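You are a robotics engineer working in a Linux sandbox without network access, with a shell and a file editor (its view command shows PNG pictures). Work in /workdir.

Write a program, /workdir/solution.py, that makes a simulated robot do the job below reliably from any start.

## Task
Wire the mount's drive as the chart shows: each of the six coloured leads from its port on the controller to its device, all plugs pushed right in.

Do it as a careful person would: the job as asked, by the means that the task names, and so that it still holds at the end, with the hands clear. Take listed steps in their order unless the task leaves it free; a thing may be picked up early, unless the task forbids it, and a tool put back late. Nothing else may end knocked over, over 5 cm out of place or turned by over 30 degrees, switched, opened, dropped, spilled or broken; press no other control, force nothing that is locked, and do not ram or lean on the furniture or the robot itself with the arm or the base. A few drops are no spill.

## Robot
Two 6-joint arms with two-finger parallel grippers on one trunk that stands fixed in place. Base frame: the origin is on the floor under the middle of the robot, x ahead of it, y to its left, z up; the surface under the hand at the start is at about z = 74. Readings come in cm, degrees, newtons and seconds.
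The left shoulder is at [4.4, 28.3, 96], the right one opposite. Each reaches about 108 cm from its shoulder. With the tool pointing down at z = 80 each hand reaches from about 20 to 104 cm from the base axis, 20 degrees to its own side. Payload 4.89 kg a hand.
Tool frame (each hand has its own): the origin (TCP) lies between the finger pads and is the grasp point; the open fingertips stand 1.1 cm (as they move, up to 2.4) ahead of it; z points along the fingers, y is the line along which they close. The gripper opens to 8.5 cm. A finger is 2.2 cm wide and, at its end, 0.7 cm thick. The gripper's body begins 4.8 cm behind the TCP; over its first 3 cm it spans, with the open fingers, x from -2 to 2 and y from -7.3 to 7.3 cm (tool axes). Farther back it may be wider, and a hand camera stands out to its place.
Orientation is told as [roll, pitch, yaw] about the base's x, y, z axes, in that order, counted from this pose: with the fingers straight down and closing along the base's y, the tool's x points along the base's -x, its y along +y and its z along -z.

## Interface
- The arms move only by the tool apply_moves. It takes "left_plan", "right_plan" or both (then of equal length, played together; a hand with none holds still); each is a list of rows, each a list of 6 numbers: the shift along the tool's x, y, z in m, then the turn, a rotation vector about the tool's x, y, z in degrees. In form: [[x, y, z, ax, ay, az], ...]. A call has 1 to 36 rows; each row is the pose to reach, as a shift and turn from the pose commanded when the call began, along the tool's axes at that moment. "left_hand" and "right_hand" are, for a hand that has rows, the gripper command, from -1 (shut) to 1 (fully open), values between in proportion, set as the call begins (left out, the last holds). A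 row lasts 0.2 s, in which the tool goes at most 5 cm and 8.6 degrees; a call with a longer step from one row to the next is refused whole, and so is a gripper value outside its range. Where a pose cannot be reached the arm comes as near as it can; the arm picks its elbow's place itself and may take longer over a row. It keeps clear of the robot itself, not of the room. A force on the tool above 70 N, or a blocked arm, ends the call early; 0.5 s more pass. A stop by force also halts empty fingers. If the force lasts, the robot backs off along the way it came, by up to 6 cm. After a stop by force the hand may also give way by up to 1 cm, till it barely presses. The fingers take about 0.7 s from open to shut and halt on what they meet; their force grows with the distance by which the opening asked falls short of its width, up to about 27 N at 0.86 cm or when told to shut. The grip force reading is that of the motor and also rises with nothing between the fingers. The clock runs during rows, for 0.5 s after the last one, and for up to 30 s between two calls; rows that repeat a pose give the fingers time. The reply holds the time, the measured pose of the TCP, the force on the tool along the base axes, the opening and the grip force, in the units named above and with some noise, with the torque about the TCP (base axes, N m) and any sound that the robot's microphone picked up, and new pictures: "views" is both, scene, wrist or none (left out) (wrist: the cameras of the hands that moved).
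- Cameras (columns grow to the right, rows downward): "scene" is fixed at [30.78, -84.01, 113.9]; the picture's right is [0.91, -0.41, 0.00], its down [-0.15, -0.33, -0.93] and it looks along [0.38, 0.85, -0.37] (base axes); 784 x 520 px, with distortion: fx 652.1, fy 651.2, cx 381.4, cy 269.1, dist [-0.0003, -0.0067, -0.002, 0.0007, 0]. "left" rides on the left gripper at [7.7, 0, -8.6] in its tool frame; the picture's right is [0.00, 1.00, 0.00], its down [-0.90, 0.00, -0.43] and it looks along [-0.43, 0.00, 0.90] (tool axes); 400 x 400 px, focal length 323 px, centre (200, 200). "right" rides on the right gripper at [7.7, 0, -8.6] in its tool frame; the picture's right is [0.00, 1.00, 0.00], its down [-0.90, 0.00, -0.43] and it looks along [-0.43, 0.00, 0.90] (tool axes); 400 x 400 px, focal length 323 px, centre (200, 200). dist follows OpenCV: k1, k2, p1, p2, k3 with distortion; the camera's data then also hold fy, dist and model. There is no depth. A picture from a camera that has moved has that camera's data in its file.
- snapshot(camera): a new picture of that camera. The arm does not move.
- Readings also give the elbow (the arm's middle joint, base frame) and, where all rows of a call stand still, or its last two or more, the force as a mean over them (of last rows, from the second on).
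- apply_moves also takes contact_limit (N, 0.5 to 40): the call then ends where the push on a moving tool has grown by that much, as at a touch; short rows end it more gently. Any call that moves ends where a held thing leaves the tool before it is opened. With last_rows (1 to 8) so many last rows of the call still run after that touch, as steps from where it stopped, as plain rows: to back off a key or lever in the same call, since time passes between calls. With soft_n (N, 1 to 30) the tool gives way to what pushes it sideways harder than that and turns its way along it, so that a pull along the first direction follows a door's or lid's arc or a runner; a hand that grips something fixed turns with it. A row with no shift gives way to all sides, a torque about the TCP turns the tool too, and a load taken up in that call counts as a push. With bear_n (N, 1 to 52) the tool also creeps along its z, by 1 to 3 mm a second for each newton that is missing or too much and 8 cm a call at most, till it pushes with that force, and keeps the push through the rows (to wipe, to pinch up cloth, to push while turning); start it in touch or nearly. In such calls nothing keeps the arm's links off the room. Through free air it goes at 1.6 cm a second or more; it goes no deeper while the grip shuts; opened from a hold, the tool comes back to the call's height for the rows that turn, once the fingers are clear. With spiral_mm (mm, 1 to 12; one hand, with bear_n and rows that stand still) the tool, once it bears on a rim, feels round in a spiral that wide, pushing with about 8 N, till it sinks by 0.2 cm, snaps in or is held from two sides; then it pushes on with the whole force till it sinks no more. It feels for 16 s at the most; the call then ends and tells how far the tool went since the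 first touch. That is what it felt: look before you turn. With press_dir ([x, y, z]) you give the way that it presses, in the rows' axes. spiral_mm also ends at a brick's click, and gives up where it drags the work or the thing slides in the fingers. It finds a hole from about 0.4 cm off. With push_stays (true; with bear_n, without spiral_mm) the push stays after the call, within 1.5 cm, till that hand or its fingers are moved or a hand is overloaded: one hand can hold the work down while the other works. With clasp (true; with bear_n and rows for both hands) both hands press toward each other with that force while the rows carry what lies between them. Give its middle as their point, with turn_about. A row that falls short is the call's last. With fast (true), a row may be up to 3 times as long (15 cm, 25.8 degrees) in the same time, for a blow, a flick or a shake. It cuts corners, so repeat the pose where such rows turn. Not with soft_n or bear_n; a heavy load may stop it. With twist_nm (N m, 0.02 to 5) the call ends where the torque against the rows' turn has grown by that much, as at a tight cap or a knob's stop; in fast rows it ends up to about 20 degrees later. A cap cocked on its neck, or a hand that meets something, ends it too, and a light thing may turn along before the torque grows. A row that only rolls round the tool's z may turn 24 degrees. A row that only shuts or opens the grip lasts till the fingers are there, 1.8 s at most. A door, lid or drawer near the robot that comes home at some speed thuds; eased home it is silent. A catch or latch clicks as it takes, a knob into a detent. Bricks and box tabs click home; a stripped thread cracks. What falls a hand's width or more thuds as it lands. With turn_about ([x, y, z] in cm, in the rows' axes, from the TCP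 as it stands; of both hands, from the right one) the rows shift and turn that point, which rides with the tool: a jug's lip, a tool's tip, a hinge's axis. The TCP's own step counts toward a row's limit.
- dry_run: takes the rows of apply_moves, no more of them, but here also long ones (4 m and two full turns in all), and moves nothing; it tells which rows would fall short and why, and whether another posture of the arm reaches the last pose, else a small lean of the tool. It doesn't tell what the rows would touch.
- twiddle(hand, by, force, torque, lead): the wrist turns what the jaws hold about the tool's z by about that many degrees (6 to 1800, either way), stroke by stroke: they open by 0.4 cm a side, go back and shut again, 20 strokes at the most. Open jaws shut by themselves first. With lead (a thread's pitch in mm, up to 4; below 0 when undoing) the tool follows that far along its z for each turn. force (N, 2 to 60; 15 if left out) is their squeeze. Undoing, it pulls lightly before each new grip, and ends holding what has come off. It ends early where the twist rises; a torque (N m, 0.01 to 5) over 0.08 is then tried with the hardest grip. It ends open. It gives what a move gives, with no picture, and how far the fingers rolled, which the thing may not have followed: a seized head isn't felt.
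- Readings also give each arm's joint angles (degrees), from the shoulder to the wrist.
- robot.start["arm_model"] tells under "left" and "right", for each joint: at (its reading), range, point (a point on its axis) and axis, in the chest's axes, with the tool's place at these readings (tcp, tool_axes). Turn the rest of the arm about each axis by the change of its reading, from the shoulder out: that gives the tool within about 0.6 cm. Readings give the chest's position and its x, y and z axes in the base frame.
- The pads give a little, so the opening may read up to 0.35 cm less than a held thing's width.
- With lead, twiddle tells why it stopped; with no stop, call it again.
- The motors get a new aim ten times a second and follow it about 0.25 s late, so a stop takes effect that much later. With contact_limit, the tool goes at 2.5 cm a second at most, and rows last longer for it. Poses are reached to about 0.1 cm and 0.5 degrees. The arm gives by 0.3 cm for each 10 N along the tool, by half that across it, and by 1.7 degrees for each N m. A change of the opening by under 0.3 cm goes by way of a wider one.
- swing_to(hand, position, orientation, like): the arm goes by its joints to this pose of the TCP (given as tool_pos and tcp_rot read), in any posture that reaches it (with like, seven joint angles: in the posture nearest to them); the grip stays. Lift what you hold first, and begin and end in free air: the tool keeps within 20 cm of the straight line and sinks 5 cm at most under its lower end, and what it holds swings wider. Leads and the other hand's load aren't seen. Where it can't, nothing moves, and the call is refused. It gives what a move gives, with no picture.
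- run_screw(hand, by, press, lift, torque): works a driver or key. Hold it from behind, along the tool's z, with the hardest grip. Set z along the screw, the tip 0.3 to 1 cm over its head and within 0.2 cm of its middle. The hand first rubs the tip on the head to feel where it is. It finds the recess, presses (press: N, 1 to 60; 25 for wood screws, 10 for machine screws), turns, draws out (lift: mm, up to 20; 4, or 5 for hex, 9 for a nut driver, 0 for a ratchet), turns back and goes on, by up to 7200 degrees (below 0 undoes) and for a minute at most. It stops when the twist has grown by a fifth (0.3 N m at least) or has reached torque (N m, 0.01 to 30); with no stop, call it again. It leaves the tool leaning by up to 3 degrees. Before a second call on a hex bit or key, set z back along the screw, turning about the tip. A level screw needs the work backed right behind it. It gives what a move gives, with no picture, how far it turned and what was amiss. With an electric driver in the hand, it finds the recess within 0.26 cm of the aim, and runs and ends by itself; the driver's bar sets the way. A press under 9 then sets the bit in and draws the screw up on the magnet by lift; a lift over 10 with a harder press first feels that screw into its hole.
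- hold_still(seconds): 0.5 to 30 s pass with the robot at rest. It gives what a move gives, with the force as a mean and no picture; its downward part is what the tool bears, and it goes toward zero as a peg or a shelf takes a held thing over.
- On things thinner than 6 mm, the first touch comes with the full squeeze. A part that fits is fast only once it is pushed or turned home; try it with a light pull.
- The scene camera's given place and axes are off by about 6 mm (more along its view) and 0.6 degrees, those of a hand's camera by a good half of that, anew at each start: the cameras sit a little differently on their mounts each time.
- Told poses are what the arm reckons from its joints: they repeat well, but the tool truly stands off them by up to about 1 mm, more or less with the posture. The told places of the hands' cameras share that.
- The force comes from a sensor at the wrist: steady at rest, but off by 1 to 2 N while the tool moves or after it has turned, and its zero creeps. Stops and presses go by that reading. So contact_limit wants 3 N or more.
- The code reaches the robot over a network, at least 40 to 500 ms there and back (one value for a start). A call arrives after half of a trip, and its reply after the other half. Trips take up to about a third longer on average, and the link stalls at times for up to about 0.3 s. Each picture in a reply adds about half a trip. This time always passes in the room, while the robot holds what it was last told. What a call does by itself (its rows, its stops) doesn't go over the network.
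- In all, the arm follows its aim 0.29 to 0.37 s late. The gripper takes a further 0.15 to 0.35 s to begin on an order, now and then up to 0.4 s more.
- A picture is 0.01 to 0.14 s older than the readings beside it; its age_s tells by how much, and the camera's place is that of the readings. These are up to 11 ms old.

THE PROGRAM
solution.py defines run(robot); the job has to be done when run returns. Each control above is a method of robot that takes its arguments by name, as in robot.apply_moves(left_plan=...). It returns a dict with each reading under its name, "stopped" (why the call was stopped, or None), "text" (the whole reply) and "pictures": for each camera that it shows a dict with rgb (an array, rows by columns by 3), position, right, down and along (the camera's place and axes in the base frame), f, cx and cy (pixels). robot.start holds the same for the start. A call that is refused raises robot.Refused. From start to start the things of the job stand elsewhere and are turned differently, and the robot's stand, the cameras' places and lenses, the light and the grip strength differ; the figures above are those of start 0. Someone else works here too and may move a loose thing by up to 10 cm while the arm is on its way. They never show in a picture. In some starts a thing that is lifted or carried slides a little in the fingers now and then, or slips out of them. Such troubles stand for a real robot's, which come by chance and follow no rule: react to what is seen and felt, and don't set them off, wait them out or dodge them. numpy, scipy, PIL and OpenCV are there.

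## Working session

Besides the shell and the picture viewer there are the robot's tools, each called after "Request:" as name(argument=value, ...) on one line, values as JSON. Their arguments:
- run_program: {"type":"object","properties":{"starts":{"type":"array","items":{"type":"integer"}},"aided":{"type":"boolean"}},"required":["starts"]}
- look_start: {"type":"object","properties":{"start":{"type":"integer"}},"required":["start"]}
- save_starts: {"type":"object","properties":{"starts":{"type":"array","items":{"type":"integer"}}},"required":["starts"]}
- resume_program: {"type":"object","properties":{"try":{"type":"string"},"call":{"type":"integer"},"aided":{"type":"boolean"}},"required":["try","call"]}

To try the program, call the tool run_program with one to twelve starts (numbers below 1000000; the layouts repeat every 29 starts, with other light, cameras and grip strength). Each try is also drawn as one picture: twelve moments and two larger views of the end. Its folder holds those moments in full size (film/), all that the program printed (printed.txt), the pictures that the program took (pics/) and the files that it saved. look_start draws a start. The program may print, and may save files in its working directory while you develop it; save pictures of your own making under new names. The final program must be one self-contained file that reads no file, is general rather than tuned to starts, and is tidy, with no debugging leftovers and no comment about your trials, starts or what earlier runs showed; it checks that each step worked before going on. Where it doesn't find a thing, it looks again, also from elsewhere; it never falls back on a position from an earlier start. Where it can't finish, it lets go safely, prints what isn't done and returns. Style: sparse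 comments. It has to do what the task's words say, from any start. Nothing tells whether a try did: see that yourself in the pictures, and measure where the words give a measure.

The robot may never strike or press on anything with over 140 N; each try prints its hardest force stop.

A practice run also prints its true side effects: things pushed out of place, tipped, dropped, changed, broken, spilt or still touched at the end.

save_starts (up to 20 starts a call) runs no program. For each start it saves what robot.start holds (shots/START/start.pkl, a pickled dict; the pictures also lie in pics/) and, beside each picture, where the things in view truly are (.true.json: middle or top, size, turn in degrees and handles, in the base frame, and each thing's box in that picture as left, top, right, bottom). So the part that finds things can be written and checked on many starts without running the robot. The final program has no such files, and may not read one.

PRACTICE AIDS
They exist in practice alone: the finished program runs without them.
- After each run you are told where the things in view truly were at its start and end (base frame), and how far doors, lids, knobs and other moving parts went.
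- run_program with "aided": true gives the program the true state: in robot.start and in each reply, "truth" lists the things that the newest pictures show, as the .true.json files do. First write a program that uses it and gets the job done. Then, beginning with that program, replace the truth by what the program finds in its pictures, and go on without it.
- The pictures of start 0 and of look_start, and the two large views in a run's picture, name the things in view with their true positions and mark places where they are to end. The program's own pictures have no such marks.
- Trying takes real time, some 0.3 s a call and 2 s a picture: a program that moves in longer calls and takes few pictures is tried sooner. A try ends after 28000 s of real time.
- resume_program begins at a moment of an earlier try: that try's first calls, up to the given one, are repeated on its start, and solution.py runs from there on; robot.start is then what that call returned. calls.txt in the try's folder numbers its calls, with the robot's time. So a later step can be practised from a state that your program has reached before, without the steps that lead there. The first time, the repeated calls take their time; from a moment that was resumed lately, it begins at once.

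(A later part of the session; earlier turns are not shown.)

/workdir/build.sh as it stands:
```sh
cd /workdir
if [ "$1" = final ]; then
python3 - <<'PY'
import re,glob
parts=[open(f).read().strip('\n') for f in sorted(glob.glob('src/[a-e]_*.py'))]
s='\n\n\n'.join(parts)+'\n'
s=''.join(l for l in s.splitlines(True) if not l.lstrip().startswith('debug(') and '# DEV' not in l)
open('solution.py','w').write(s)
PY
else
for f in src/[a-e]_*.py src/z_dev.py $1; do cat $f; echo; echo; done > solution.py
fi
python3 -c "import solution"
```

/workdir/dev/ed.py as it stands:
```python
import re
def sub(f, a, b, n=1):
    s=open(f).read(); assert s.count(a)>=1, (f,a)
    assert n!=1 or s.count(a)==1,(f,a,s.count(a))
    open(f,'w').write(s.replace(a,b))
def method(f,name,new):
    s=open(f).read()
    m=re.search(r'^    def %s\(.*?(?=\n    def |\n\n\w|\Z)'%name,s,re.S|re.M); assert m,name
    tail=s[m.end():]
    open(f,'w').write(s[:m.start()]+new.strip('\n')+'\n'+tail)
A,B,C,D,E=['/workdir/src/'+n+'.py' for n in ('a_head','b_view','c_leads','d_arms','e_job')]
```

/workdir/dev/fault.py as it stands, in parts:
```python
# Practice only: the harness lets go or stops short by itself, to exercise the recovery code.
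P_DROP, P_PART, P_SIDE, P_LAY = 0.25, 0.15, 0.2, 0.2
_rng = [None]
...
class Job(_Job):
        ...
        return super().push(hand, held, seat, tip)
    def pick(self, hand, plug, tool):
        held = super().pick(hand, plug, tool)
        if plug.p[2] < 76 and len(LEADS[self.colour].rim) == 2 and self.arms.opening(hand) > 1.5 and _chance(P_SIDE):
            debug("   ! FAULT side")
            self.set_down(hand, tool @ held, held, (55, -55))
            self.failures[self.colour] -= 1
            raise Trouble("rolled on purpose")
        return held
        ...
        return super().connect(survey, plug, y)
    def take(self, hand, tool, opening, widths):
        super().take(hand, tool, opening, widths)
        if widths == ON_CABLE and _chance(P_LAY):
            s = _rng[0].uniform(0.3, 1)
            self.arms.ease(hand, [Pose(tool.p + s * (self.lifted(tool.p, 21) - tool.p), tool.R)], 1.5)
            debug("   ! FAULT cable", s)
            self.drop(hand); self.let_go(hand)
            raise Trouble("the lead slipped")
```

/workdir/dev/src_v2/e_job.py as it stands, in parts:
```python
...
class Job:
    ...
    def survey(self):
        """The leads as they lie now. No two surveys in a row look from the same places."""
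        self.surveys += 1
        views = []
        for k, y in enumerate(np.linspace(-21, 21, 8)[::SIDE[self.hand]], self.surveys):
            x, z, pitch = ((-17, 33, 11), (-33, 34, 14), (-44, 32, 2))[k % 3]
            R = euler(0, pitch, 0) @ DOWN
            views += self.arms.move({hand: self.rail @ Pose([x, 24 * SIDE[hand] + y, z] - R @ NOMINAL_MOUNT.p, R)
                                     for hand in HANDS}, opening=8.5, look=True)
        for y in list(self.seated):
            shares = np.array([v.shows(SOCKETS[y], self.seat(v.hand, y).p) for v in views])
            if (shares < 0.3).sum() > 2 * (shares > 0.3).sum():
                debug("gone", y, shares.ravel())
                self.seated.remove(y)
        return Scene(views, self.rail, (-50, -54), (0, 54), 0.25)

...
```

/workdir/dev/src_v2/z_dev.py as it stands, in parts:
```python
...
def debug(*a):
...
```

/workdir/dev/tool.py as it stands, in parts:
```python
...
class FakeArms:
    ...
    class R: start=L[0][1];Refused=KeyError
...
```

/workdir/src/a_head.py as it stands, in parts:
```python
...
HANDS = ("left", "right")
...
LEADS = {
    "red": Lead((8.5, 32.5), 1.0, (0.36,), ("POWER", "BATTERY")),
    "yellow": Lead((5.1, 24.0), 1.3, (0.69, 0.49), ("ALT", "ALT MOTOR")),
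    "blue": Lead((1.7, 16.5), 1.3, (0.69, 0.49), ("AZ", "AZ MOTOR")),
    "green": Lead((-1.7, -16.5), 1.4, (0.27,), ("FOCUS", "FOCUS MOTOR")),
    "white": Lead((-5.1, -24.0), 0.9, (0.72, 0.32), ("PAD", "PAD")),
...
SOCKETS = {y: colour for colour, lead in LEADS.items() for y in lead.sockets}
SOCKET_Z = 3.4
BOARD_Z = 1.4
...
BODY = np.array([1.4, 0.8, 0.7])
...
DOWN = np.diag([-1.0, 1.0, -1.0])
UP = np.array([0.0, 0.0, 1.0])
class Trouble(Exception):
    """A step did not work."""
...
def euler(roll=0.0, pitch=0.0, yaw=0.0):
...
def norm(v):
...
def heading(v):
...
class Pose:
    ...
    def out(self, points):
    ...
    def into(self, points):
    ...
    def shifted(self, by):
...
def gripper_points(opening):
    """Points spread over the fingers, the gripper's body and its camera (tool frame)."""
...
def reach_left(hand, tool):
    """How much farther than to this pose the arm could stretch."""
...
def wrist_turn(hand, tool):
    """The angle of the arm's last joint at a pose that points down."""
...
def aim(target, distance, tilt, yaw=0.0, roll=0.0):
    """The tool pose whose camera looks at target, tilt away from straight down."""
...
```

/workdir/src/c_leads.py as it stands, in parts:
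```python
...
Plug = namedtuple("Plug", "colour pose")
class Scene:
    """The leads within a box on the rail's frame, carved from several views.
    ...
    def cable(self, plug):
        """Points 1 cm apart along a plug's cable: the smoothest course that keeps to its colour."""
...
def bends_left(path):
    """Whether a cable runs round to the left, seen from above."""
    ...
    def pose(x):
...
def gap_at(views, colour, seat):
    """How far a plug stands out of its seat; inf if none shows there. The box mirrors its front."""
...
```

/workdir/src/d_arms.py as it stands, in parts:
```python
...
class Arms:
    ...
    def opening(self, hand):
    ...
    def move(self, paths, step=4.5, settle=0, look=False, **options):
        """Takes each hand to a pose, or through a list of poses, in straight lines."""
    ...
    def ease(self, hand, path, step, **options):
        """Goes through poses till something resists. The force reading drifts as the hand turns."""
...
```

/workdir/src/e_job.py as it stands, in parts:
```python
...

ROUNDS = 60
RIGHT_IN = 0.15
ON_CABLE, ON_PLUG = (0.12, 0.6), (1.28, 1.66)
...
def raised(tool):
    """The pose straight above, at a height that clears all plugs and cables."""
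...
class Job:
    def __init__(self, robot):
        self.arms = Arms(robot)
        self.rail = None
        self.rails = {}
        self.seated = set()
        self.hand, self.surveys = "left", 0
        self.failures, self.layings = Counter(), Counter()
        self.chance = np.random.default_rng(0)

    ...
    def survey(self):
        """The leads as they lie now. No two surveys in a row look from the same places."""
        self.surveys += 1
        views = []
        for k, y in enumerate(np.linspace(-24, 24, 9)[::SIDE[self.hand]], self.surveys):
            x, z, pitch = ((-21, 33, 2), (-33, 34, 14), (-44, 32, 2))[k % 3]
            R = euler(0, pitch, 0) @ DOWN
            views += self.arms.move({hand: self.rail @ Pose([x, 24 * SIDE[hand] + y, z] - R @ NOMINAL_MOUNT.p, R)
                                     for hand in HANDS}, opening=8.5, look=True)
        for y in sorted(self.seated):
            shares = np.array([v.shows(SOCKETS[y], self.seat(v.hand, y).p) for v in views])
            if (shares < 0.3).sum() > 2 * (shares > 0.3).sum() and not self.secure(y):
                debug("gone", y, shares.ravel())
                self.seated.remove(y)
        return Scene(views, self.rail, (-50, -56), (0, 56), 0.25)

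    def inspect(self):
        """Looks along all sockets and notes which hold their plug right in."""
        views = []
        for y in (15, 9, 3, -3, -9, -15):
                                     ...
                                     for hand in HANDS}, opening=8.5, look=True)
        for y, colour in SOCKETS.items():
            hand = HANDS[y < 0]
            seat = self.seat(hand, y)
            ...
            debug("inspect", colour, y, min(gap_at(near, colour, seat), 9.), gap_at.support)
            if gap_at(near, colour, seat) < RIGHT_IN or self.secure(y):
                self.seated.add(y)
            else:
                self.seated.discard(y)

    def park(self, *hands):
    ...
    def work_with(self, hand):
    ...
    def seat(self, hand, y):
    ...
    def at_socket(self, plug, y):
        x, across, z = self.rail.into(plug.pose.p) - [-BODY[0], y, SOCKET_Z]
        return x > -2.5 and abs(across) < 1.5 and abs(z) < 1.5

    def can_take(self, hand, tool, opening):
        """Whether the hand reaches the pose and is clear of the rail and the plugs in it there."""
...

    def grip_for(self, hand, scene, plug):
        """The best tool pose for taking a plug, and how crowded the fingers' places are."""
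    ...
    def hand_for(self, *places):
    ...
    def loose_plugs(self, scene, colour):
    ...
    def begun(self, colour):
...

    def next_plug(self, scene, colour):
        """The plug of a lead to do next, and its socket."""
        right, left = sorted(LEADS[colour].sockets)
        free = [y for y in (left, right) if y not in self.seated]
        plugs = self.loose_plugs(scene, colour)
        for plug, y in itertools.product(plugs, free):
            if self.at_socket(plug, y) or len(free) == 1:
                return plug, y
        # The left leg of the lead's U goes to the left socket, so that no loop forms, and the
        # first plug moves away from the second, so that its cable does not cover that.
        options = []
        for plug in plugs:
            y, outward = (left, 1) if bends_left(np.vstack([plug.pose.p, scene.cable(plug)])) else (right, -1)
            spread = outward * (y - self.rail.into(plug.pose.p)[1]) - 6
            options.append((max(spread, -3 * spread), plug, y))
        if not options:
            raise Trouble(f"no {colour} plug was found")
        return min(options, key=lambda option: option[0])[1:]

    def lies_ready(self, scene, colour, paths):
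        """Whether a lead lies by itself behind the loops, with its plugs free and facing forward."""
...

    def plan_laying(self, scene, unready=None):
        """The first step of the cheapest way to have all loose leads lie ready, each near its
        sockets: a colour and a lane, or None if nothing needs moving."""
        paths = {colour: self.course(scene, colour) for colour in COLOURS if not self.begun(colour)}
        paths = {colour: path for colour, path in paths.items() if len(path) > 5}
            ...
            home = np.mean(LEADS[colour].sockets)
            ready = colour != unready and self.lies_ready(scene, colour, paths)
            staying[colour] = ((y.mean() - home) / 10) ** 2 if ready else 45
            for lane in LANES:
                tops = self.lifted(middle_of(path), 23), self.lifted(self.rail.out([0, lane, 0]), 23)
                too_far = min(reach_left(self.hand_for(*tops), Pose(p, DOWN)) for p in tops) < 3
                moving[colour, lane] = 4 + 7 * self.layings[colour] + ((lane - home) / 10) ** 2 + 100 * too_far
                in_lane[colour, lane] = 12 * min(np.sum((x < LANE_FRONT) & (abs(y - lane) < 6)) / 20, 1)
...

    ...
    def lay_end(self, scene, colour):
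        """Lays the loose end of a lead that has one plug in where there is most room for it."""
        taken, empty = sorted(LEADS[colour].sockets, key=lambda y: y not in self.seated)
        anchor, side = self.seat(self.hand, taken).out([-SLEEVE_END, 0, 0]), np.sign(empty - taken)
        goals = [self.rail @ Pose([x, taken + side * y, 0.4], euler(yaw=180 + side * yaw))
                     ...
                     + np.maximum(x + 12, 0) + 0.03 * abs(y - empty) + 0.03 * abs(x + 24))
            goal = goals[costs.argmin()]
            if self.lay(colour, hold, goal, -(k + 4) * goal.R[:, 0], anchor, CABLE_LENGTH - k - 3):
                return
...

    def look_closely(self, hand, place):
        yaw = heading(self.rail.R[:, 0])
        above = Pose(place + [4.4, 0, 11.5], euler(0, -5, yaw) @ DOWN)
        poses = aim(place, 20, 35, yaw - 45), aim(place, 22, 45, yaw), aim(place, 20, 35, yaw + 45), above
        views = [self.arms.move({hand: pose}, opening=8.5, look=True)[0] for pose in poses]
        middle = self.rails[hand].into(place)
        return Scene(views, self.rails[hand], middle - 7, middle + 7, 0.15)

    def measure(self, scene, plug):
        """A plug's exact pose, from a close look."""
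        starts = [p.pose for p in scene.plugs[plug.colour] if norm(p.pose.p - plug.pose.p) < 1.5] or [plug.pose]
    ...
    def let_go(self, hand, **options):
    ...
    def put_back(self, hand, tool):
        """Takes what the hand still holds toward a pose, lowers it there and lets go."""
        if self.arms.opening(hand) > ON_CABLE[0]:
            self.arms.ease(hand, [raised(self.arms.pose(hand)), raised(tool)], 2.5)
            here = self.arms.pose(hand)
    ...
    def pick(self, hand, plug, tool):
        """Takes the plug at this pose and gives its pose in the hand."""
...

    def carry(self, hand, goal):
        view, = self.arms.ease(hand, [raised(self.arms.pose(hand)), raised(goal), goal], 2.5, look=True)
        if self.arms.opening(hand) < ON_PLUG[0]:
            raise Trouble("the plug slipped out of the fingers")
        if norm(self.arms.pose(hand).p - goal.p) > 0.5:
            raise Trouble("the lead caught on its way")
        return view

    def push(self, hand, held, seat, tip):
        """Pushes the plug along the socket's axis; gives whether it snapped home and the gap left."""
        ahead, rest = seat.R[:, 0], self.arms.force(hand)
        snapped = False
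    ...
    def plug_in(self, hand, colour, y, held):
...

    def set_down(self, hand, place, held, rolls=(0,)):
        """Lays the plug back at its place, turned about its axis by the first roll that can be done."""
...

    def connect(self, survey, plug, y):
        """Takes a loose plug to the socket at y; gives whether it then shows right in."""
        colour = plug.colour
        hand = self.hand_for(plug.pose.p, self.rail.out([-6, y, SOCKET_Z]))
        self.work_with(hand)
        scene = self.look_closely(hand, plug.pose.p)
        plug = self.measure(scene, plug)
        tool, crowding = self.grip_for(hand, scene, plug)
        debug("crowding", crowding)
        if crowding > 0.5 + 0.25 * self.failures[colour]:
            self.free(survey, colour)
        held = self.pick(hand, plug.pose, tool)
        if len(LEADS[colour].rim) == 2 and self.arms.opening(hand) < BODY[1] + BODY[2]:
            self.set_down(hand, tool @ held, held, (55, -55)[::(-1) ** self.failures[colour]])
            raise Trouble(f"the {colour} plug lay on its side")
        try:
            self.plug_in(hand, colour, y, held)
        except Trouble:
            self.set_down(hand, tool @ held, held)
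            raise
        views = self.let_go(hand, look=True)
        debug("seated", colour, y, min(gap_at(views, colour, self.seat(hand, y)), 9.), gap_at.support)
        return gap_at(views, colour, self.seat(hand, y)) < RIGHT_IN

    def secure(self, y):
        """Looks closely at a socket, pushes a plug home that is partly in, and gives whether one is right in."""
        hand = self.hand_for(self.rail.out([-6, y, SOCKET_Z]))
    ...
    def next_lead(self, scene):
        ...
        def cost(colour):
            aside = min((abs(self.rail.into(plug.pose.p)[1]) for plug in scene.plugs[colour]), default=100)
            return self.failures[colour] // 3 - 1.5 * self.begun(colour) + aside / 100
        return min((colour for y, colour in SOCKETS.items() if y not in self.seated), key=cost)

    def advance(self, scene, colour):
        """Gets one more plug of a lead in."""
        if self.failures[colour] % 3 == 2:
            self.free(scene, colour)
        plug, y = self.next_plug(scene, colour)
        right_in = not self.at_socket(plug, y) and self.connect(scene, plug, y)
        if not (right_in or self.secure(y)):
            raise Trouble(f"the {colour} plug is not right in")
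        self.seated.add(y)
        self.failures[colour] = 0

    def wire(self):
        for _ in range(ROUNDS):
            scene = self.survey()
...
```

```bash
cd /workdir/dev; python3 - <<'EOF'
from ed import *
import re
def drop(f,name):
    s=open(f).read()
    m=re.search(r'^    def %s\(.*?\n(?=    def )'%name,s,re.S|re.M); assert m
    open(f,'w').write(s[:m.start()]+s[m.end():])
drop(E,'secure'); drop(E,'set_down')
sub(E,'2 * (shares > 0.3).sum() and not self.secure(y):','2 * (shares > 0.3).sum():')
sub(E,'''            if gap_at(near, colour, seat) < RIGHT_IN or self.secure(y):
                self.seated.add(y)
            else:
                self.seated.discard(y)
''','''            if gap_at(near, colour, seat) < RIGHT_IN:
                self.seated.add(y)
''')
sub(E,'''        for y, colour in SOCKETS.items():
            hand = HANDS[y < 0]''','''        self.seated = set()
        for y, colour in SOCKETS.items():
            hand = HANDS[y < 0]''')
method(E,'begun','''
    def anchors(self, scene, colour):
        """The sockets that hold a plug of this lead, right in or not."""
        return [y for y in LEADS[colour].sockets
                if y in self.seated or any(self.at_socket(plug, y) for plug in scene.plugs[colour][:2])]
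''')
s=open(E).read().replace('1.5 * self.begun(colour)','1.5 * bool(self.anchors(scene, colour))').replace('self.begun(colour)','self.anchors(scene, colour)'); open(E,'w').write(s)
sub(E,'return x > -2.5 and abs(across) < 1.5 and abs(z) < 1.5','return x > -2.5 and abs(across) < 1.5 and abs(z) < 1.3')
method(E,'next_plug','''
    def next_plug(self, scene, colour):
        """The plug of a lead to do next, and its socket. One that is not seen is sought in that."""
        right, left = sorted(LEADS[colour].sockets)
        free = [y for y in (left, right) if y not in self.seated]
        plugs = self.loose_plugs(scene, colour) or [Plug(colour, self.seat(self.hand, free[0]))]
        for plug, y in itertools.product(plugs, free):
            if self.at_socket(plug, y) or len(free) == 1:
                return plug, y
        # The left leg of the lead's U goes to the left socket, so that no loop forms, and the
        # first plug moves away from the second, so that its cable does not cover that.
        options = []
        for plug in plugs:
            y, outward = (left, 1) if bends_left(np.vstack([plug.pose.p, scene.cable(plug)])) else (right, -1)
            spread = outward * (y - self.rail.into(plug.pose.p)[1]) - 6
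            crowded = max(scene.crowding(colour, plug.pose, 0, BODY[1]) - 0.3, 0)
            options.append((max(spread, -3 * spread) + 200 * crowded, plug, y))
        return min(options, key=lambda option: option[0])[1:]
''')
sub(E,'''            ready = colour != unready and self.lies_ready(scene, colour, paths)
            staying[colour] = ((y.mean() - home) / 10) ** 2 if ready else 45
''','''            staying[colour] = ((y.mean() - home) / 10) ** 2 if self.lies_ready(scene, colour, paths) else 45
            staying[colour] += 1000 * (colour == must_move)
''')
sub(E,'def plan_laying(self, scene, unready=None):','def plan_laying(self, scene, must_move=None):')
sub(E,'4 + 7 * self.layings[colour]','4 + 9 * self.layings[colour]')
sub(E,'''        taken, empty = sorted(LEADS[colour].sockets, key=lambda y: y not in self.seated)
''','''        taken = min(self.anchors(scene, colour), key=lambda y: y not in self.seated)
        empty, = set(LEADS[colour].sockets) - {taken}
''')
sub(E,'''            goal = goals[costs.argmin()]
''','''            goal = goals[np.argmin(costs + 0.2 * self.failures[colour] * self.chance.random(len(goals)))]
''')
method(E,'look_closely','''
    def look_closely(self, hand, place):
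        yaw, views = heading(self.rail.R[:, 0]), []
        above = Pose(place + [4.4, 0, 11.5], euler(0, -5, yaw) @ DOWN)
        for tool in aim(place, 20, 35, yaw - 45), aim(place, 22, 45, yaw), aim(place, 20, 35, yaw + 45), above:
            tool = tool.shifted(UP * max(1.5 - self.clearance(tool, 8.5), 0))
            views += self.arms.move({hand: tool}, opening=8.5, look=True)
        middle = self.rails[hand].into(place)
        return Scene(views, self.rails[hand], middle - 7, middle + 7, 0.15)
''')
method(E,'can_take','''
    def clearance(self, tool, opening):
        """How far the gripper is above the rail, its boxes and the plugs in them."""
        x, y, z = self.rail.into(tool.out(gripper_points(opening))).T
        on_plug = (x > -3.8) & (abs(y[:, None] - list(self.seated)) < 0.8).any(1)
        return min(z - np.select([abs(y) > 40, x > 1, x > -0.2, on_plug, x > -1.2],
                                 [-np.inf, 10.5, 7.8, SOCKET_Z + BODY[2], BOARD_Z + 0.1], -np.inf))

    def can_take(self, hand, tool, opening):
        return (reach_left(hand, tool) > 1 and abs(wrist_turn(hand, tool)) < 165
                and abs(heading(-tool.R[:, 0])) < 165 and self.clearance(tool, opening) > 0)
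''')
method(E,'carry','''
    def carry(self, hand, goal):
        start = self.arms.pose(hand)
        path = [raised(start), raised(goal), goal] if norm(goal.p - start.p) > 3 else [goal]
        view, = self.arms.ease(hand, path, 2.5, look=True)
        if self.arms.opening(hand) < ON_PLUG[0]:
            raise Trouble("the plug slipped out of the fingers")
        if norm(self.arms.pose(hand).p - goal.p) > 0.5:
            raise Trouble("the lead caught on its way")
        return view
''')
sub(E,'''        if self.arms.opening(hand) > ON_CABLE[0]:
            self.arms.ease''','''        if self.arms.opening(hand) > ON_CABLE[0] and norm(self.arms.pose(hand).p - tool.p) > 1:
            self.arms.ease''')
method(E,'connect','''
    def connect(self, survey, plug, y):
        """Gets a plug into the socket at y; gives the views that should show it there."""
        colour = plug.colour
        hand = self.hand_for(plug.pose.p, self.rail.out([-6, y, SOCKET_Z]))
        self.work_with(hand)
        scene = self.look_closely(hand, plug.pose.p)
        if self.at_socket(plug, y) and gap_at(scene.views, colour, self.seat(hand, y)) < RIGHT_IN:
            return scene.views
        plug = self.measure(scene, plug)
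        tool, crowding = self.grip_for(hand, scene, plug)
        debug("crowding", crowding)
        if crowding > 0.5 + 0.2 * self.failures[colour]:
            self.free(survey, colour)
        held = self.pick(hand, plug.pose, tool)
        if len(LEADS[colour].rim) == 2 and self.arms.opening(hand) < BODY[1] + BODY[2]:
            debug("   ! on its side")
            self.let_go(hand)
            self.free(survey, colour)
        try:
            self.plug_in(hand, colour, y, held)
        except Trouble:
            self.put_back(hand, tool.shifted(0.2 * UP))
            raise
        return self.let_go(hand, look=True)
''')
method(E,'advance','''
    def advance(self, scene, colour):
        """Gets one more plug of a lead right in."""
        if self.failures[colour] % 3 == 2:
            self.free(scene, colour)
        plug, y = self.next_plug(scene, colour)
        views = self.connect(scene, plug, y)
        debug("seated", colour, y, min(gap_at(views, colour, self.seat(self.hand, y)), 9.), gap_at.support)
        if gap_at(views, colour, self.seat(self.hand, y)) > RIGHT_IN:
            raise Trouble(f"the {colour} plug is not right in")
        self.seated.add(y)
        self.failures[colour] = 0
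''')
sub(E,'ROUNDS = 60','ROUNDS = 75')
EOF
cd ..; sh build.sh; sed -n '/def free/,$p' src/e_job.py | head -50; cd dev; python3 tv.py 013_start6:45,63,78 013_start8:618,636,655,725,767,808,871,894,955
```

```text
    def free(self, scene, colour):
        """Lays a lead anew because its plug cannot be taken, and gives this attempt up."""
        if self.anchors(scene, colour):
            self.lay_end(scene, colour)
        elif step := self.plan_laying(scene, colour):
            self.lay_in_lane(scene, *step)
        raise Trouble(f"the {colour} plug did not lie free")

    def next_lead(self, scene):
        """A lead that is begun comes first, then the innermost; one that keeps failing waits."""
        def cost(colour):
            aside = min((abs(self.rail.into(plug.pose.p)[1]) for plug in scene.plugs[colour]), default=100)
            return self.failures[colour] // 3 - 1.5 * bool(self.anchors(scene, colour)) + aside / 100
        return min((colour for y, colour in SOCKETS.items() if y not in self.seated), key=cost)

    def advance(self, scene, colour):
        """Gets one more plug of a lead right in."""
        if self.failures[colour] % 3 == 2:
            self.free(scene, colour)
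        plug, y = self.next_plug(scene, colour)
        views = self.connect(scene, plug, y)
        debug("seated", colour, y, min(gap_at(views, colour, self.seat(self.hand, y)), 9.), gap_at.support)
        if gap_at(views, colour, self.seat(self.hand, y)) > RIGHT_IN:
            raise Trouble(f"the {colour} plug is not right in")
        self.seated.add(y)
        self.failures[colour] = 0

    def wire(self):
        for _ in range(ROUNDS):
            scene = self.survey()
            colour = self.next_lead(scene)
            try:
                if step := not self.anchors(scene, colour) and self.plan_laying(scene):
                    colour, lane = step
                    self.lay_in_lane(scene, colour, lane)
                else:
                    self.advance(scene, colour)
            except Trouble as trouble:
                debug("TROUBLE", trouble)
                print(f"Trying anew: {trouble}.")
                self.failures[colour] += 1
            if len(self.seated) == len(SOCKETS):
                self.inspect()
            if len(self.seated) == len(SOCKETS):
                return
        self.inspect()

    def withdraw(self):
        for hand in HANDS:
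            if self.arms.opening(hand) < ON_PLUG[1]:
```

View /workdir/v/b.png

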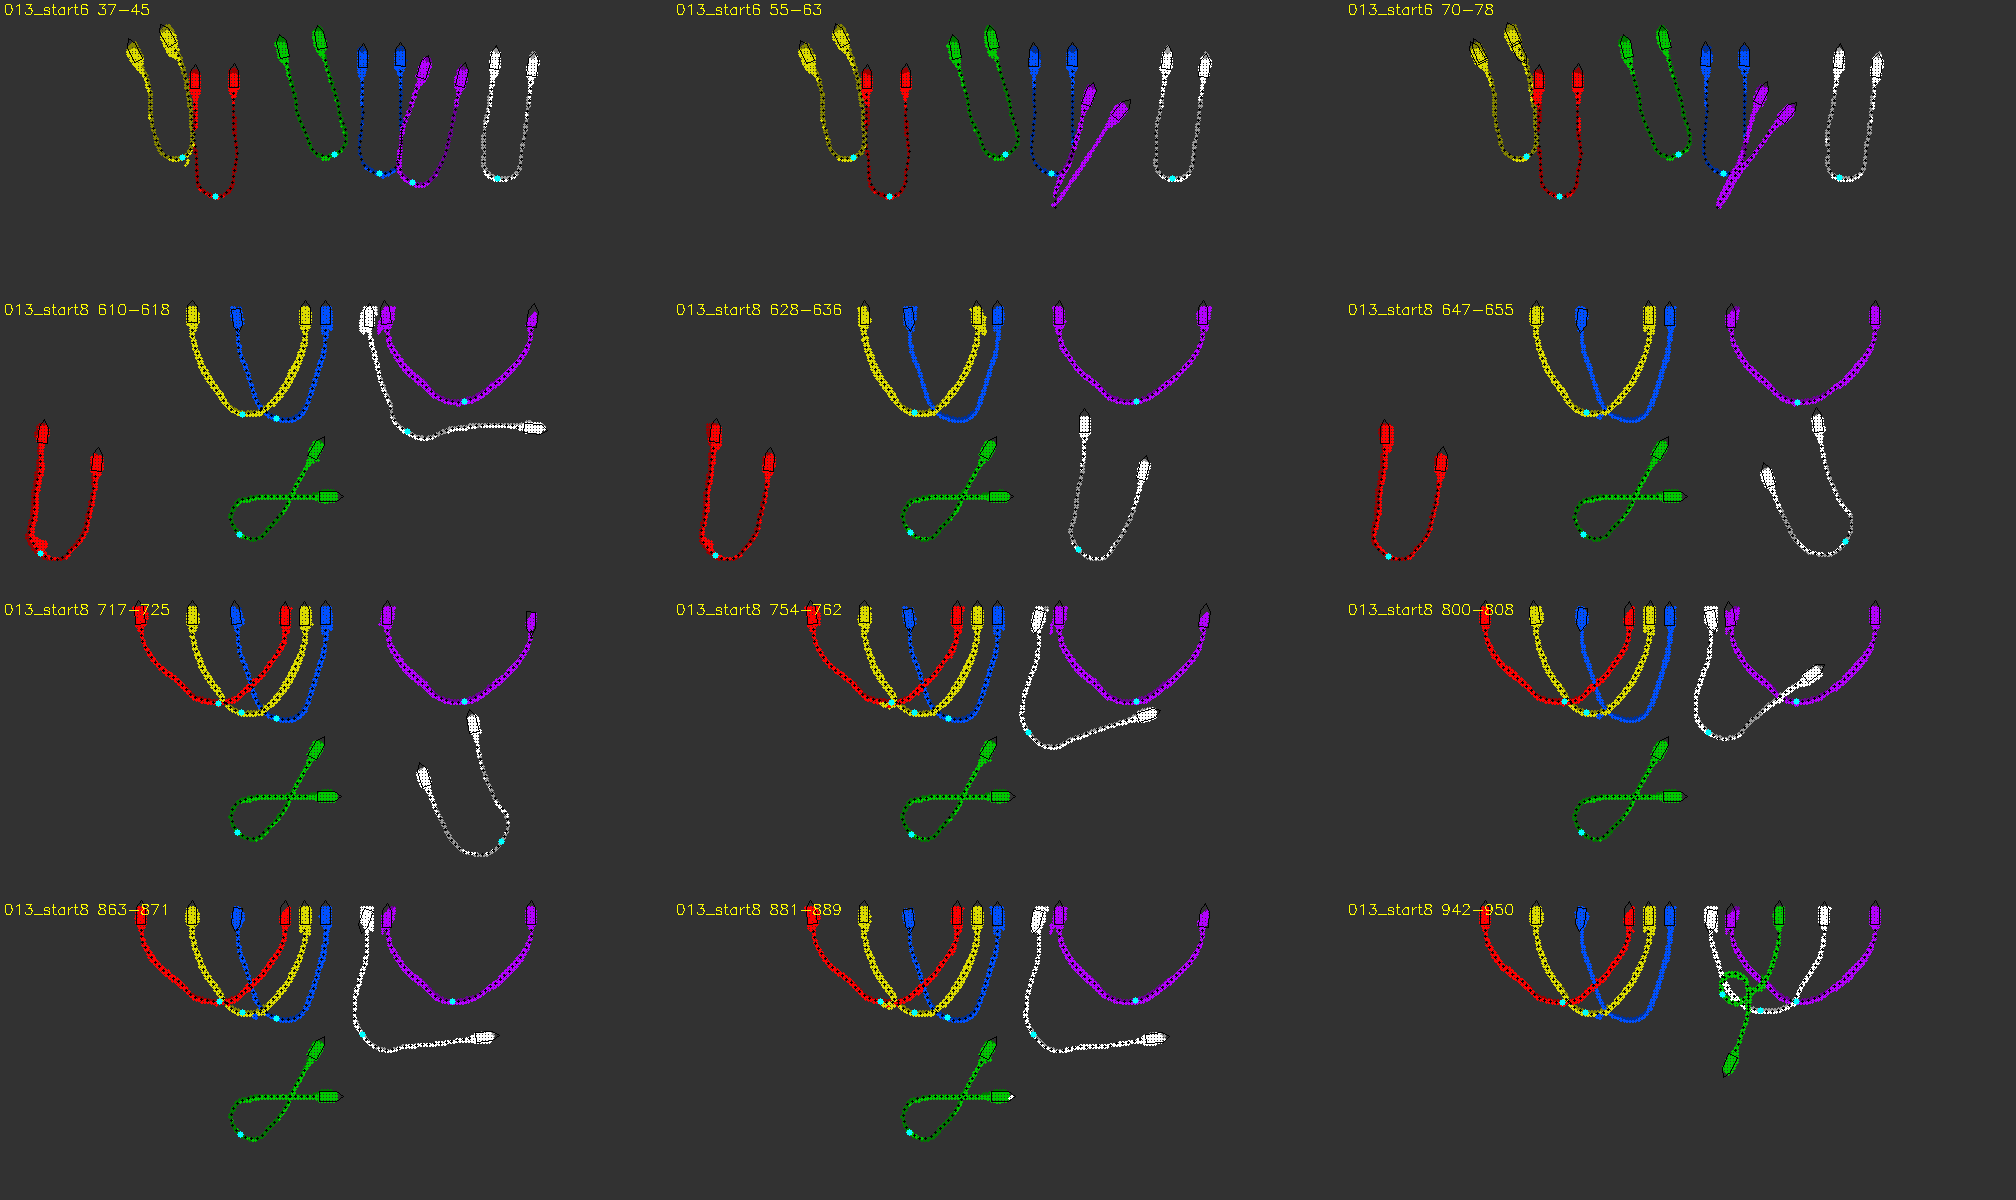

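```bash
cd /workdir/dev; python3 - <<'EOF'
from ed import *
sub(E,'''        if self.failures[colour] % 3 == 2:
            self.free(scene, colour)
''','''        self.attempts[colour] += 1
        if self.attempts[colour] > 2:
            self.free(scene, colour)
''')
sub(E,'''        self.failures[colour] = 0
''','''        self.attempts[colour] = self.failures[colour] = 0
''')
sub(E,'''gives this attempt up."""
''','''gives this attempt up."""
        self.attempts[colour] = 0
''')
sub(E,'self.failures, self.layings = Counter(), Counter()','self.attempts, self.failures, self.layings = Counter(), Counter(), Counter()')
s=open('fault.py').read()
s=s[:s.index('    def pick(')]+s[s.index('    def take('):]
s=s.replace('P_DROP, P_PART, P_SIDE, P_LAY = 0.25, 0.15, 0.2, 0.2','P_DROP, P_PART, P_LAY = 0.25, 0.15, 0.2')
open('fault.py','w').write(s)
open('../src/z_dev.py','a').write('''
_print = print
def print(s):
    if not s.startswith("Trying"): _print(s)
''')
EOF
cd ..; sh build.sh dev/fault.py
```

```text
(no output)
```

Request:
run_program(starts=[7,15,18,20,22,23,25,26,27], aided=true)

```text
start 7: the program ran to its end; ended at 2274 s after 828 calls; force stops 0; side effects: none; picture: runs/014_start7/film.png
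truly, at the start (base frame, cm): red lead middle [63.2, 8.2, 74.3]; red plug middle [74.7, 10.6, 74.7], turned -94.0 degrees; red plug middle [74.2, 4.2, 74.7], turned -94.0 degrees; yellow lead middle [55.5, 17.5, 74.3]; yellow plug middle [65.9, 23.2, 74.7], turned -77.0 degrees; yellow plug middle [67.4, 17.0, 74.7], turned -77.0 degrees; blue lead middle [68.1, -19.9, 74.3]; blue plug middle [77.8, -13.1, 74.7], turned -70.0 degrees; blue plug middle [80.0, -19.1, 74.7], turned -70.0 degrees; green lead middle [65.5, -10.1, 74.3]; green plug middle [73.6, -1.2, 74.7], turned -58.0 degrees; green plug middle [77.0, -6.7, 74.7], turned -58.0 degrees; white lead middle [54.3, -41.2, 74.3]; white plug middle [64.9, -36.2, 74.7], turned -80.0 degrees; white plug middle [66.0, -42.5, 74.7], turned -80.0 degrees; purple lead middle [66.0, -31.2, 74.3]
truly, at the end (base frame, cm): red lead middle [73.5, 9.5, 75.9]; red plug middle [83.1, 21.5, 77.4], turned -90.0 degrees; red plug middle [83.1, -2.5, 77.4], turned -90.0 degrees; yellow lead middle [72.9, 3.9, 75.5]; yellow plug middle [83.2, 13.0, 77.3], turned -91.0 degrees; yellow plug middle [83.2, -5.9, 77.4], turned -89.0 degrees; blue lead middle [72.4, -1.6, 75.5]; blue plug middle [83.2, 5.5, 77.4], turned -90.0 degrees; blue plug middle [83.3, -9.2, 77.4], turned -90.0 degrees; green lead middle [72.3, -20.2, 75.6]; green plug middle [83.3, -12.7, 77.4], turned -89.0 degrees; green plug middle [83.3, -27.5, 77.4], turned -90.0 degrees; white lead middle [72.7, -25.5, 75.9]; white plug middle [83.1, -16.0, 77.4], turned -90.0 degrees; white plug middle [83.1, -35.0, 77.4], turned -90.0 degrees; purple lead middle [73.6, -31.3, 75.8]
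12 of 12 plugs are right in.

start 15: the program ran to its end; ended at 2758 s after 821 calls; force stops 0; side effects: none; picture: runs/014_start15/film.png
truly, at the start (base frame, cm): red lead middle [57.5, 13.2, 74.3]; red plug middle [68.7, 16.6, 74.7], turned -89.0 degrees; red plug middle [68.8, 10.2, 74.7], turned -89.0 degrees; yellow lead middle [61.9, 27.8, 74.3]; yellow plug middle [73.8, 28.6, 74.7], turned -102.0 degrees; yellow plug middle [72.4, 22.3, 74.7], turned -102.0 degrees; blue lead middle [62.5, -14.0, 74.3]; blue plug middle [71.7, -9.6, 74.7], turned -60.0 degrees; blue plug middle [74.8, -15.2, 74.7], turned -60.0 degrees; green lead middle [58.2, -3.4, 74.3]; green plug middle [69.0, 1.7, 74.7], turned -80.0 degrees; green plug middle [70.1, -4.6, 74.7], turned -80.0 degrees; white lead middle [61.2, -38.7, 74.3]; white plug middle [72.9, -38.1, 74.7], turned -103.0 degrees; white plug middle [71.5, -44.4, 74.7], turned -103.0 degrees; purple lead middle [51.2, -18.0, 74.3]
truly, at the end (base frame, cm): red lead middle [68.6, 14.6, 76.0]; red plug middle [78.0, 26.5, 77.5], turned -90.0 degrees; red plug middle [78.1, 2.5, 77.4], turned -91.0 degrees; yellow lead middle [67.7, 8.6, 75.7]; yellow plug middle [78.2, 18.0, 77.4], turned -90.0 degrees; yellow plug middle [78.2, -0.8, 77.4], turned -90.0 degrees; blue lead middle [67.8, 5.4, 75.9]; blue plug middle [78.2, 10.5, 77.4], turned -90.0 degrees; blue plug middle [78.2, -4.2, 77.4], turned -91.0 degrees; green lead middle [67.3, -15.2, 75.5]; green plug middle [78.3, -7.7, 77.4], turned -90.0 degrees; green plug middle [78.3, -22.5, 77.4], turned -90.0 degrees; white lead middle [67.7, -20.6, 75.7]; white plug middle [78.1, -11.1, 77.4], turned -90.0 degrees;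 white plug middle [78.1, -29.9, 77.4], turned -90.0 degrees; purple lead middle [68.5, -26.4, 75.9]
12 of 12 plugs are right in.

start 18: the program ran to its end; ended at 2803 s after 936 calls; force stops 0; side effects: none; picture: runs/014_start18/film.png
truly, at the start (base frame, cm): red lead middle [67.3, 6.7, 74.3]; red plug middle [78.3, 10.7, 74.7], turned -86.0 degrees; red plug middle [78.8, 4.3, 74.7], turned -86.0 degrees; yellow lead middle [60.9, 23.0, 74.3]; yellow plug middle [72.3, 26.5, 74.7], turned -89.0 degrees; yellow plug middle [72.5, 20.1, 74.7], turned -89.0 degrees; blue lead middle [63.1, -21.1, 74.3]; blue plug middle [73.8, -15.8, 74.7], turned -79.0 degrees; blue plug middle [75.0, -22.1, 74.7], turned -79.0 degrees; green lead middle [67.6, -4.3, 74.3]; green plug middle [79.4, -2.3, 74.7], turned -96.0 degrees; green plug middle [78.8, -8.6, 74.7], turned -96.0 degrees; white lead middle [66.8, -42.4, 74.4]; white plug middle [78.4, -42.9, 74.7], turned -106.0 degrees; white plug middle [76.6, -48.9, 74.7], turned -109.0 degrees; purple lead middle [65.1, -34.2, 74.4]
truly, at the end (base frame, cm): red lead middle [73.5, 9.5, 75.9]; red plug middle [83.1, 21.5, 77.4], turned -90.0 degrees; red plug middle [83.1, -2.5, 77.4], turned -90.0 degrees; yellow lead middle [72.7, 3.5, 75.7]; yellow plug middle [83.2, 13.0, 77.4], turned -90.0 degrees; yellow plug middle [83.2, -5.9, 77.4], turned -90.0 degrees; blue lead middle [72.3, -1.9, 75.6]; blue plug middle [83.3, 5.5, 77.4], turned -90.0 degrees; blue plug middle [83.3, -9.3, 77.4], turned -90.0 degrees; green lead middle [72.3, -20.3, 75.6]; green plug middle [83.3, -12.7, 77.4], turned -90.0 degrees; green plug middle [83.3, -27.5, 77.4], turned -90.0 degrees;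 white lead middle [72.8, -24.9, 75.5]; white plug middle [83.1, -16.1, 77.4], turned -90.0 degrees; white plug middle [83.0, -35.0, 77.4], turned -90.0 degrees; purple lead middle [77.1, -30.5, 76.9]
12 of 12 plugs are right in.

start 20: the program ran to its end; ended at 2461 s after 892 calls; force stops 0; side effects: none; picture: runs/014_start20/film.png
truly, at the start (base frame, cm): red lead middle [63.5, 14.3, 74.3]; red plug middle [75.0, 16.8, 74.7], turned -93.0 degrees; red plug middle [74.6, 10.4, 74.7], turned -93.0 degrees; yellow lead middle [54.9, 24.8, 74.3]; yellow plug middle [66.5, 27.4, 74.7], turned -93.0 degrees; yellow plug middle [66.2, 21.0, 74.7], turned -93.0 degrees; blue lead middle [60.7, -7.7, 74.4]; blue plug middle [72.2, -8.8, 74.7], turned -112.0 degrees; blue plug middle [70.7, -14.2, 74.7], turned -112.0 degrees; green lead middle [62.5, -1.3, 74.4]; green plug middle [73.7, 3.1, 74.7], turned -83.0 degrees; green plug middle [74.2, -3.1, 74.7], turned -85.0 degrees; white lead middle [62.7, -43.7, 74.3]; white plug middle [72.0, -36.4, 74.7], turned -68.0 degrees; white plug middle [74.4, -42.4, 74.7], turned -68.0 degrees; purple lead middle [56.5, -19.3, 74.3]
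truly, at the end (base frame, cm): red lead middle [68.5, 14.5, 75.7]; red plug middle [78.1, 26.5, 77.4], turned -90.0 degrees; red plug middle [78.1, 2.5, 77.4], turned -91.0 degrees; yellow lead middle [67.8, 8.6, 75.8]; yellow plug middle [78.2, 18.0, 77.4], turned -90.0 degrees; yellow plug middle [78.3, -0.9, 77.4], turned -90.0 degrees; blue lead middle [67.3, 3.2, 75.5]; blue plug middle [78.2, 10.5, 77.4], turned -90.0 degrees; blue plug middle [78.2, -4.3, 77.3], turned -90.0 degrees; green lead middle [67.3, -15.1, 75.6]; green plug middle [78.3, -7.7, 77.4], turned -90.0 degrees; green plug middle [78.3, -22.5, 77.4], turned -90.0 degrees; white lead middle [67.8, -20.4, 75.7]; white plug middle [78.1, -11.1, 77.4], turned -90.0 degrees; white plug middle [78.1, -30.0, 77.4], turned -90.0 degrees; purple lead middle [68.6, -26.5, 75.8]
12 of 12 plugs are right in.

start 22: the program ran to its end; ended at 2540 s after 939 calls; force stops 0; side effects: none; picture: runs/014_start22/film.png
truly, at the start (base frame, cm): red lead middle [53.2, 11.9, 74.3]; red plug middle [64.3, 15.7, 74.7], turned -87.0 degrees; red plug middle [64.6, 9.3, 74.7], turned -87.0 degrees; yellow lead middle [53.0, 30.7, 74.3]; yellow plug middle [64.7, 28.6, 74.7], turned -116.0 degrees; yellow plug middle [62.0, 22.9, 74.7], turned -115.0 degrees; blue lead middle [56.3, -12.1, 74.4]; blue plug middle [67.0, -7.0, 74.7], turned -82.0 degrees; blue plug middle [68.1, -13.3, 74.7], turned -80.0 degrees; green lead middle [62.7, -6.0, 74.3]; green plug middle [73.1, 0.3, 74.7], turned -74.0 degrees; green plug middle [74.5, -6.0, 74.7], turned -72.0 degrees; white lead middle [56.3, -42.6, 74.3]; white plug middle [64.5, -34.1, 74.7], turned -60.0 degrees; white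 plug middle [67.7, -39.7, 74.7], turned -60.0 degrees; purple lead middle [52.1, -26.0, 74.3]
truly, at the end (base frame, cm): red lead middle [68.6, 14.6, 75.6]; red plug middle [78.1, 26.5, 77.3], turned -90.0 degrees; red plug middle [78.1, 2.5, 77.4], turned -90.0 degrees; yellow lead middle [67.8, 8.5, 75.5]; yellow plug middle [78.2, 18.0, 77.4], turned -90.0 degrees; yellow plug middle [78.2, -0.9, 77.4], turned -90.0 degrees; blue lead middle [67.4, 3.0, 75.6]; blue plug middle [78.2, 10.5, 77.4], turned -90.0 degrees; blue plug middle [78.2, -4.3, 77.4], turned -90.0 degrees; green lead middle [67.3, -15.1, 75.6]; green plug middle [78.3, -7.7, 77.4], turned -91.0 degrees; green plug middle [78.3, -22.5, 77.4], turned -90.0 degrees; white lead middle [67.7, -20.5, 75.9]; white plug middle [78.1, -11.1, 77.4], turned -90.0 degrees; white plug middle [78.1, -30.0, 77.4], turned -90.0 degrees; purple lead middle [68.5, -26.5, 75.7]
12 of 12 plugs are right in.

start 23: the program ran to its end; ended at 1599 s after 611 calls; force stops 0; side effects: none; picture: runs/014_start23/film.png
truly, at the start (base frame, cm): red lead middle [64.1, 8.2, 74.3]; red plug middle [75.5, 10.7, 74.7], turned -93.0 degrees; red plug middle [75.2, 4.3, 74.7], turned -93.0 degrees; yellow lead middle [66.7, 22.0, 74.3]; yellow plug middle [78.6, 22.5, 74.7], turned -103.0 degrees; yellow plug middle [77.2, 16.3, 74.7], turned -103.0 degrees; blue lead middle [68.9, -17.5, 74.4]; blue plug middle [80.0, -14.5, 74.7], turned -91.0 degrees; blue plug middle [80.8, -20.8, 74.7], turned -93.0 degrees; green lead middle [67.5, -10.3, 74.4]; green plug middle [77.4, -3.2, 74.7], turned -67.0 degrees; green plug middle [78.8, -8.6, 74.7], turned -67.0 degrees; white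 lead middle [65.9, -50.3, 74.3]; white plug middle [73.2, -41.1, 74.7], turned -54.0 degrees; white plug middle [76.9, -46.2, 74.7], turned -54.0 degrees; purple lead middle [72.2, -26.0, 74.3]
truly, at the end (base frame, cm): red lead middle [78.5, 9.5, 75.9]; red plug middle [88.1, 21.5, 77.4], turned -90.0 degrees; red plug middle [88.1, -2.5, 77.4], turned -90.0 degrees; yellow lead middle [77.7, 3.6, 75.7]; yellow plug middle [88.2, 13.0, 77.4], turned -90.0 degrees; yellow plug middle [88.3, -5.9, 77.4], turned -90.0 degrees; blue lead middle [77.3, -1.9, 75.6]; blue plug middle [88.2, 5.5, 77.4], turned -90.0 degrees; blue plug middle [88.2, -9.3, 77.4], turned -90.0 degrees; green lead middle [77.3, -20.2, 75.6]; green plug middle [88.3, -12.7, 77.4], turned -90.0 degrees; green plug middle [88.3, -27.5, 77.4], turned -90.0 degrees; white lead middle [77.7, -25.5, 75.9]; white plug middle [88.1, -16.0, 77.4], turned -90.0 degrees; white plug middle [88.1, -35.0, 77.4], turned -90.0 degrees; purple lead middle [78.6, -31.4, 75.8]
12 of 12 plugs are right in.

start 25: the program ran to its end; ended at 1832 s after 713 calls; force stops 0; side effects: none; picture: runs/014_start25/film.png
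truly, at the start (base frame, cm): red lead middle [58.9, 12.2, 74.3]; red plug middle [70.0, 15.8, 74.7], turned -88.0 degrees; red plug middle [70.3, 9.4, 74.7], turned -88.0 degrees; yellow lead middle [54.9, 31.7, 74.3]; yellow plug middle [66.6, 29.3, 74.7], turned -117.0 degrees; yellow plug middle [63.6, 23.6, 74.7], turned -117.0 degrees; blue lead middle [55.1, -14.8, 74.3]; blue plug middle [66.4, -9.7, 74.7], turned -73.0 degrees; blue plug middle [66.3, -16.2, 74.7], turned -80.0 degrees; green lead middle [56.6, -5.0, 74.3]; green plug middle [66.0, 2.4, 74.7], turned -67.0 degrees; green plug middle [68.5, -3.5, 74.7], turned -67.0 degrees; white lead middle [63.4, -36.8, 74.3]; white plug middle [75.1, -35.9, 74.7], turned -101.0 degrees; white plug middle [73.9, -42.1, 74.7], turned -101.0 degrees; purple lead middle [60.7, -23.9, 74.3]
truly, at the end (base frame, cm): red lead middle [68.6, 14.6, 75.7]; red plug middle [78.1, 26.5, 77.4], turned -90.0 degrees; red plug middle [78.1, 2.5, 77.4], turned -90.0 degrees; yellow lead middle [67.7, 8.6, 75.8]; yellow plug middle [78.2, 18.1, 77.4], turned -90.0 degrees; yellow plug middle [78.2, -0.8, 77.4], turned -90.0 degrees; blue lead middle [67.3, 3.1, 75.6]; blue plug middle [78.2, 10.5, 77.4], turned -90.0 degrees; blue plug middle [78.3, -4.2, 77.4], turned -90.0 degrees; green lead middle [67.3, -15.2, 75.5]; green plug middle [78.3, -7.7, 77.4], turned -90.0 degrees; green plug middle [78.3, -22.5, 77.4], turned -90.0 degrees; white lead middle [67.7, -20.4, 75.8]; white plug middle [78.1, -11.1, 77.4], turned -90.0 degrees; white plug middle [78.1, -29.9, 77.4], turned -90.0 degrees; purple lead middle [68.5, -26.4, 75.9]
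12 of 12 plugs are right in.

start 26: the program ran to its end; ended at 2975 s after 1039 calls; force stops 0; side effects: none; picture: runs/014_start26/film.png
truly, at the start (base frame, cm): red lead middle [54.6, 10.0, 74.3]; red plug middle [64.3, 16.6, 74.7], turned -72.0 degrees; red plug middle [66.3, 10.5, 74.7], turned -72.0 degrees; yellow lead middle [53.4, 29.8, 74.3]; yellow plug middle [65.2, 28.0, 74.7], turned -114.0 degrees; yellow plug middle [62.6, 22.1, 74.7], turned -114.0 degrees; blue lead middle [57.3, -15.9, 74.3]; blue plug middle [67.5, -9.9, 74.7], turned -75.0 degrees; blue plug middle [69.2, -16.0, 74.7], turned -75.0 degrees; green lead middle [58.9, -1.2, 74.3]; green plug middle [70.5, 1.8, 74.7], turned -91.0 degrees; green plug middle [70.3, -4.6, 74.7], turned -91.0 degrees; white lead middle [62.6, -41.1, 74.3]; white plug middle [73.9, -37.9, 74.7], turned -90.0 degrees; white plug middle [73.9, -44.3, 74.7], turned -90.0 degrees; purple lead middle [62.5, -32.7, 74.3]
truly, at the end (base frame, cm): red lead middle [68.5, 14.7, 76.3]; red plug middle [78.0, 26.5, 77.3], turned -90.0 degrees; red plug middle [78.1, 2.5, 77.4], turned -90.0 degrees; yellow lead middle [67.8, 8.7, 75.9]; yellow plug middle [78.2, 18.0, 77.4], turned -90.0 degrees; yellow plug middle [78.2, -0.9, 77.4], turned -90.0 degrees; blue lead middle [67.4, 3.2, 75.5]; blue plug middle [78.2, 10.5, 77.4], turned -90.0 degrees; blue plug middle [78.2, -4.3, 77.4], turned -89.0 degrees; green lead middle [67.3, -15.0, 75.5]; green plug middle [78.3, -7.7, 77.4], turned -91.0 degrees; green plug middle [78.3, -22.5, 77.4], turned -90.0 degrees; white lead middle [67.7, -20.4, 75.8]; white plug middle [78.1, -11.1, 77.4], turned -90.0 degrees; white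 plug middle [78.1, -30.0, 77.4], turned -90.0 degrees; purple lead middle [68.6, -26.5, 75.7]
12 of 12 plugs are right in.

start 27: the program ran to its end; ended at 2427 s after 873 calls; force stops 0; side effects: none; picture: runs/014_start27/film.png
truly, at the start (base frame, cm): red lead middle [68.7, 2.2, 74.3]; red plug middle [78.3, 9.0, 74.7], turned -71.0 degrees; red plug middle [80.4, 2.9, 74.7], turned -71.0 degrees; yellow lead middle [72.6, 13.5, 74.3]; yellow plug middle [81.9, 20.8, 74.7], turned -67.0 degrees; yellow plug middle [84.4, 14.9, 74.7], turned -67.0 degrees; blue lead middle [69.8, -17.7, 74.3]; blue plug middle [81.7, -16.5, 74.7], turned -100.0 degrees; blue plug middle [80.6, -22.8, 74.7], turned -100.0 degrees; green lead middle [71.2, -5.7, 74.3]; green plug middle [82.8, -3.1, 74.7], turned -93.0 degrees; green plug middle [82.5, -9.5, 74.7], turned -93.0 degrees; white lead middle [66.5, -35.6, 74.4]; white plug middle [77.2, -37.8, 74.7], turned -120.0 degrees; white plug middle [76.2, -42.9, 74.7], turned -115.0 degrees; purple lead middle [71.1, -29.2, 74.4]
truly, at the end (base frame, cm): red lead middle [78.6, 9.3, 75.7]; red plug middle [88.1, 21.5, 77.4], turned -90.0 degrees; red plug middle [88.1, -2.5, 77.4], turned -90.0 degrees; yellow lead middle [77.7, 3.6, 75.7]; yellow plug middle [88.2, 13.0, 77.4], turned -90.0 degrees; yellow plug middle [88.2, -5.8, 77.4], turned -90.0 degrees; blue lead middle [77.3, -1.8, 75.6]; blue plug middle [88.2, 5.5, 77.4], turned -90.0 degrees; blue plug middle [88.2, -9.3, 77.4], turned -90.0 degrees; green lead middle [77.4, -19.9, 75.5]; green plug middle [88.3, -12.7, 77.4], turned -90.0 degrees; green plug middle [88.3, -27.5, 77.4], turned -90.0 degrees; white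 lead middle [77.7, -25.4, 75.8]; white plug middle [88.1, -16.0, 77.4], turned -90.0 degrees; white plug middle [88.1, -35.0, 77.4], turned -90.0 degrees; purple lead middle [78.6, -31.4, 75.8]
12 of 12 plugs are right in.
```

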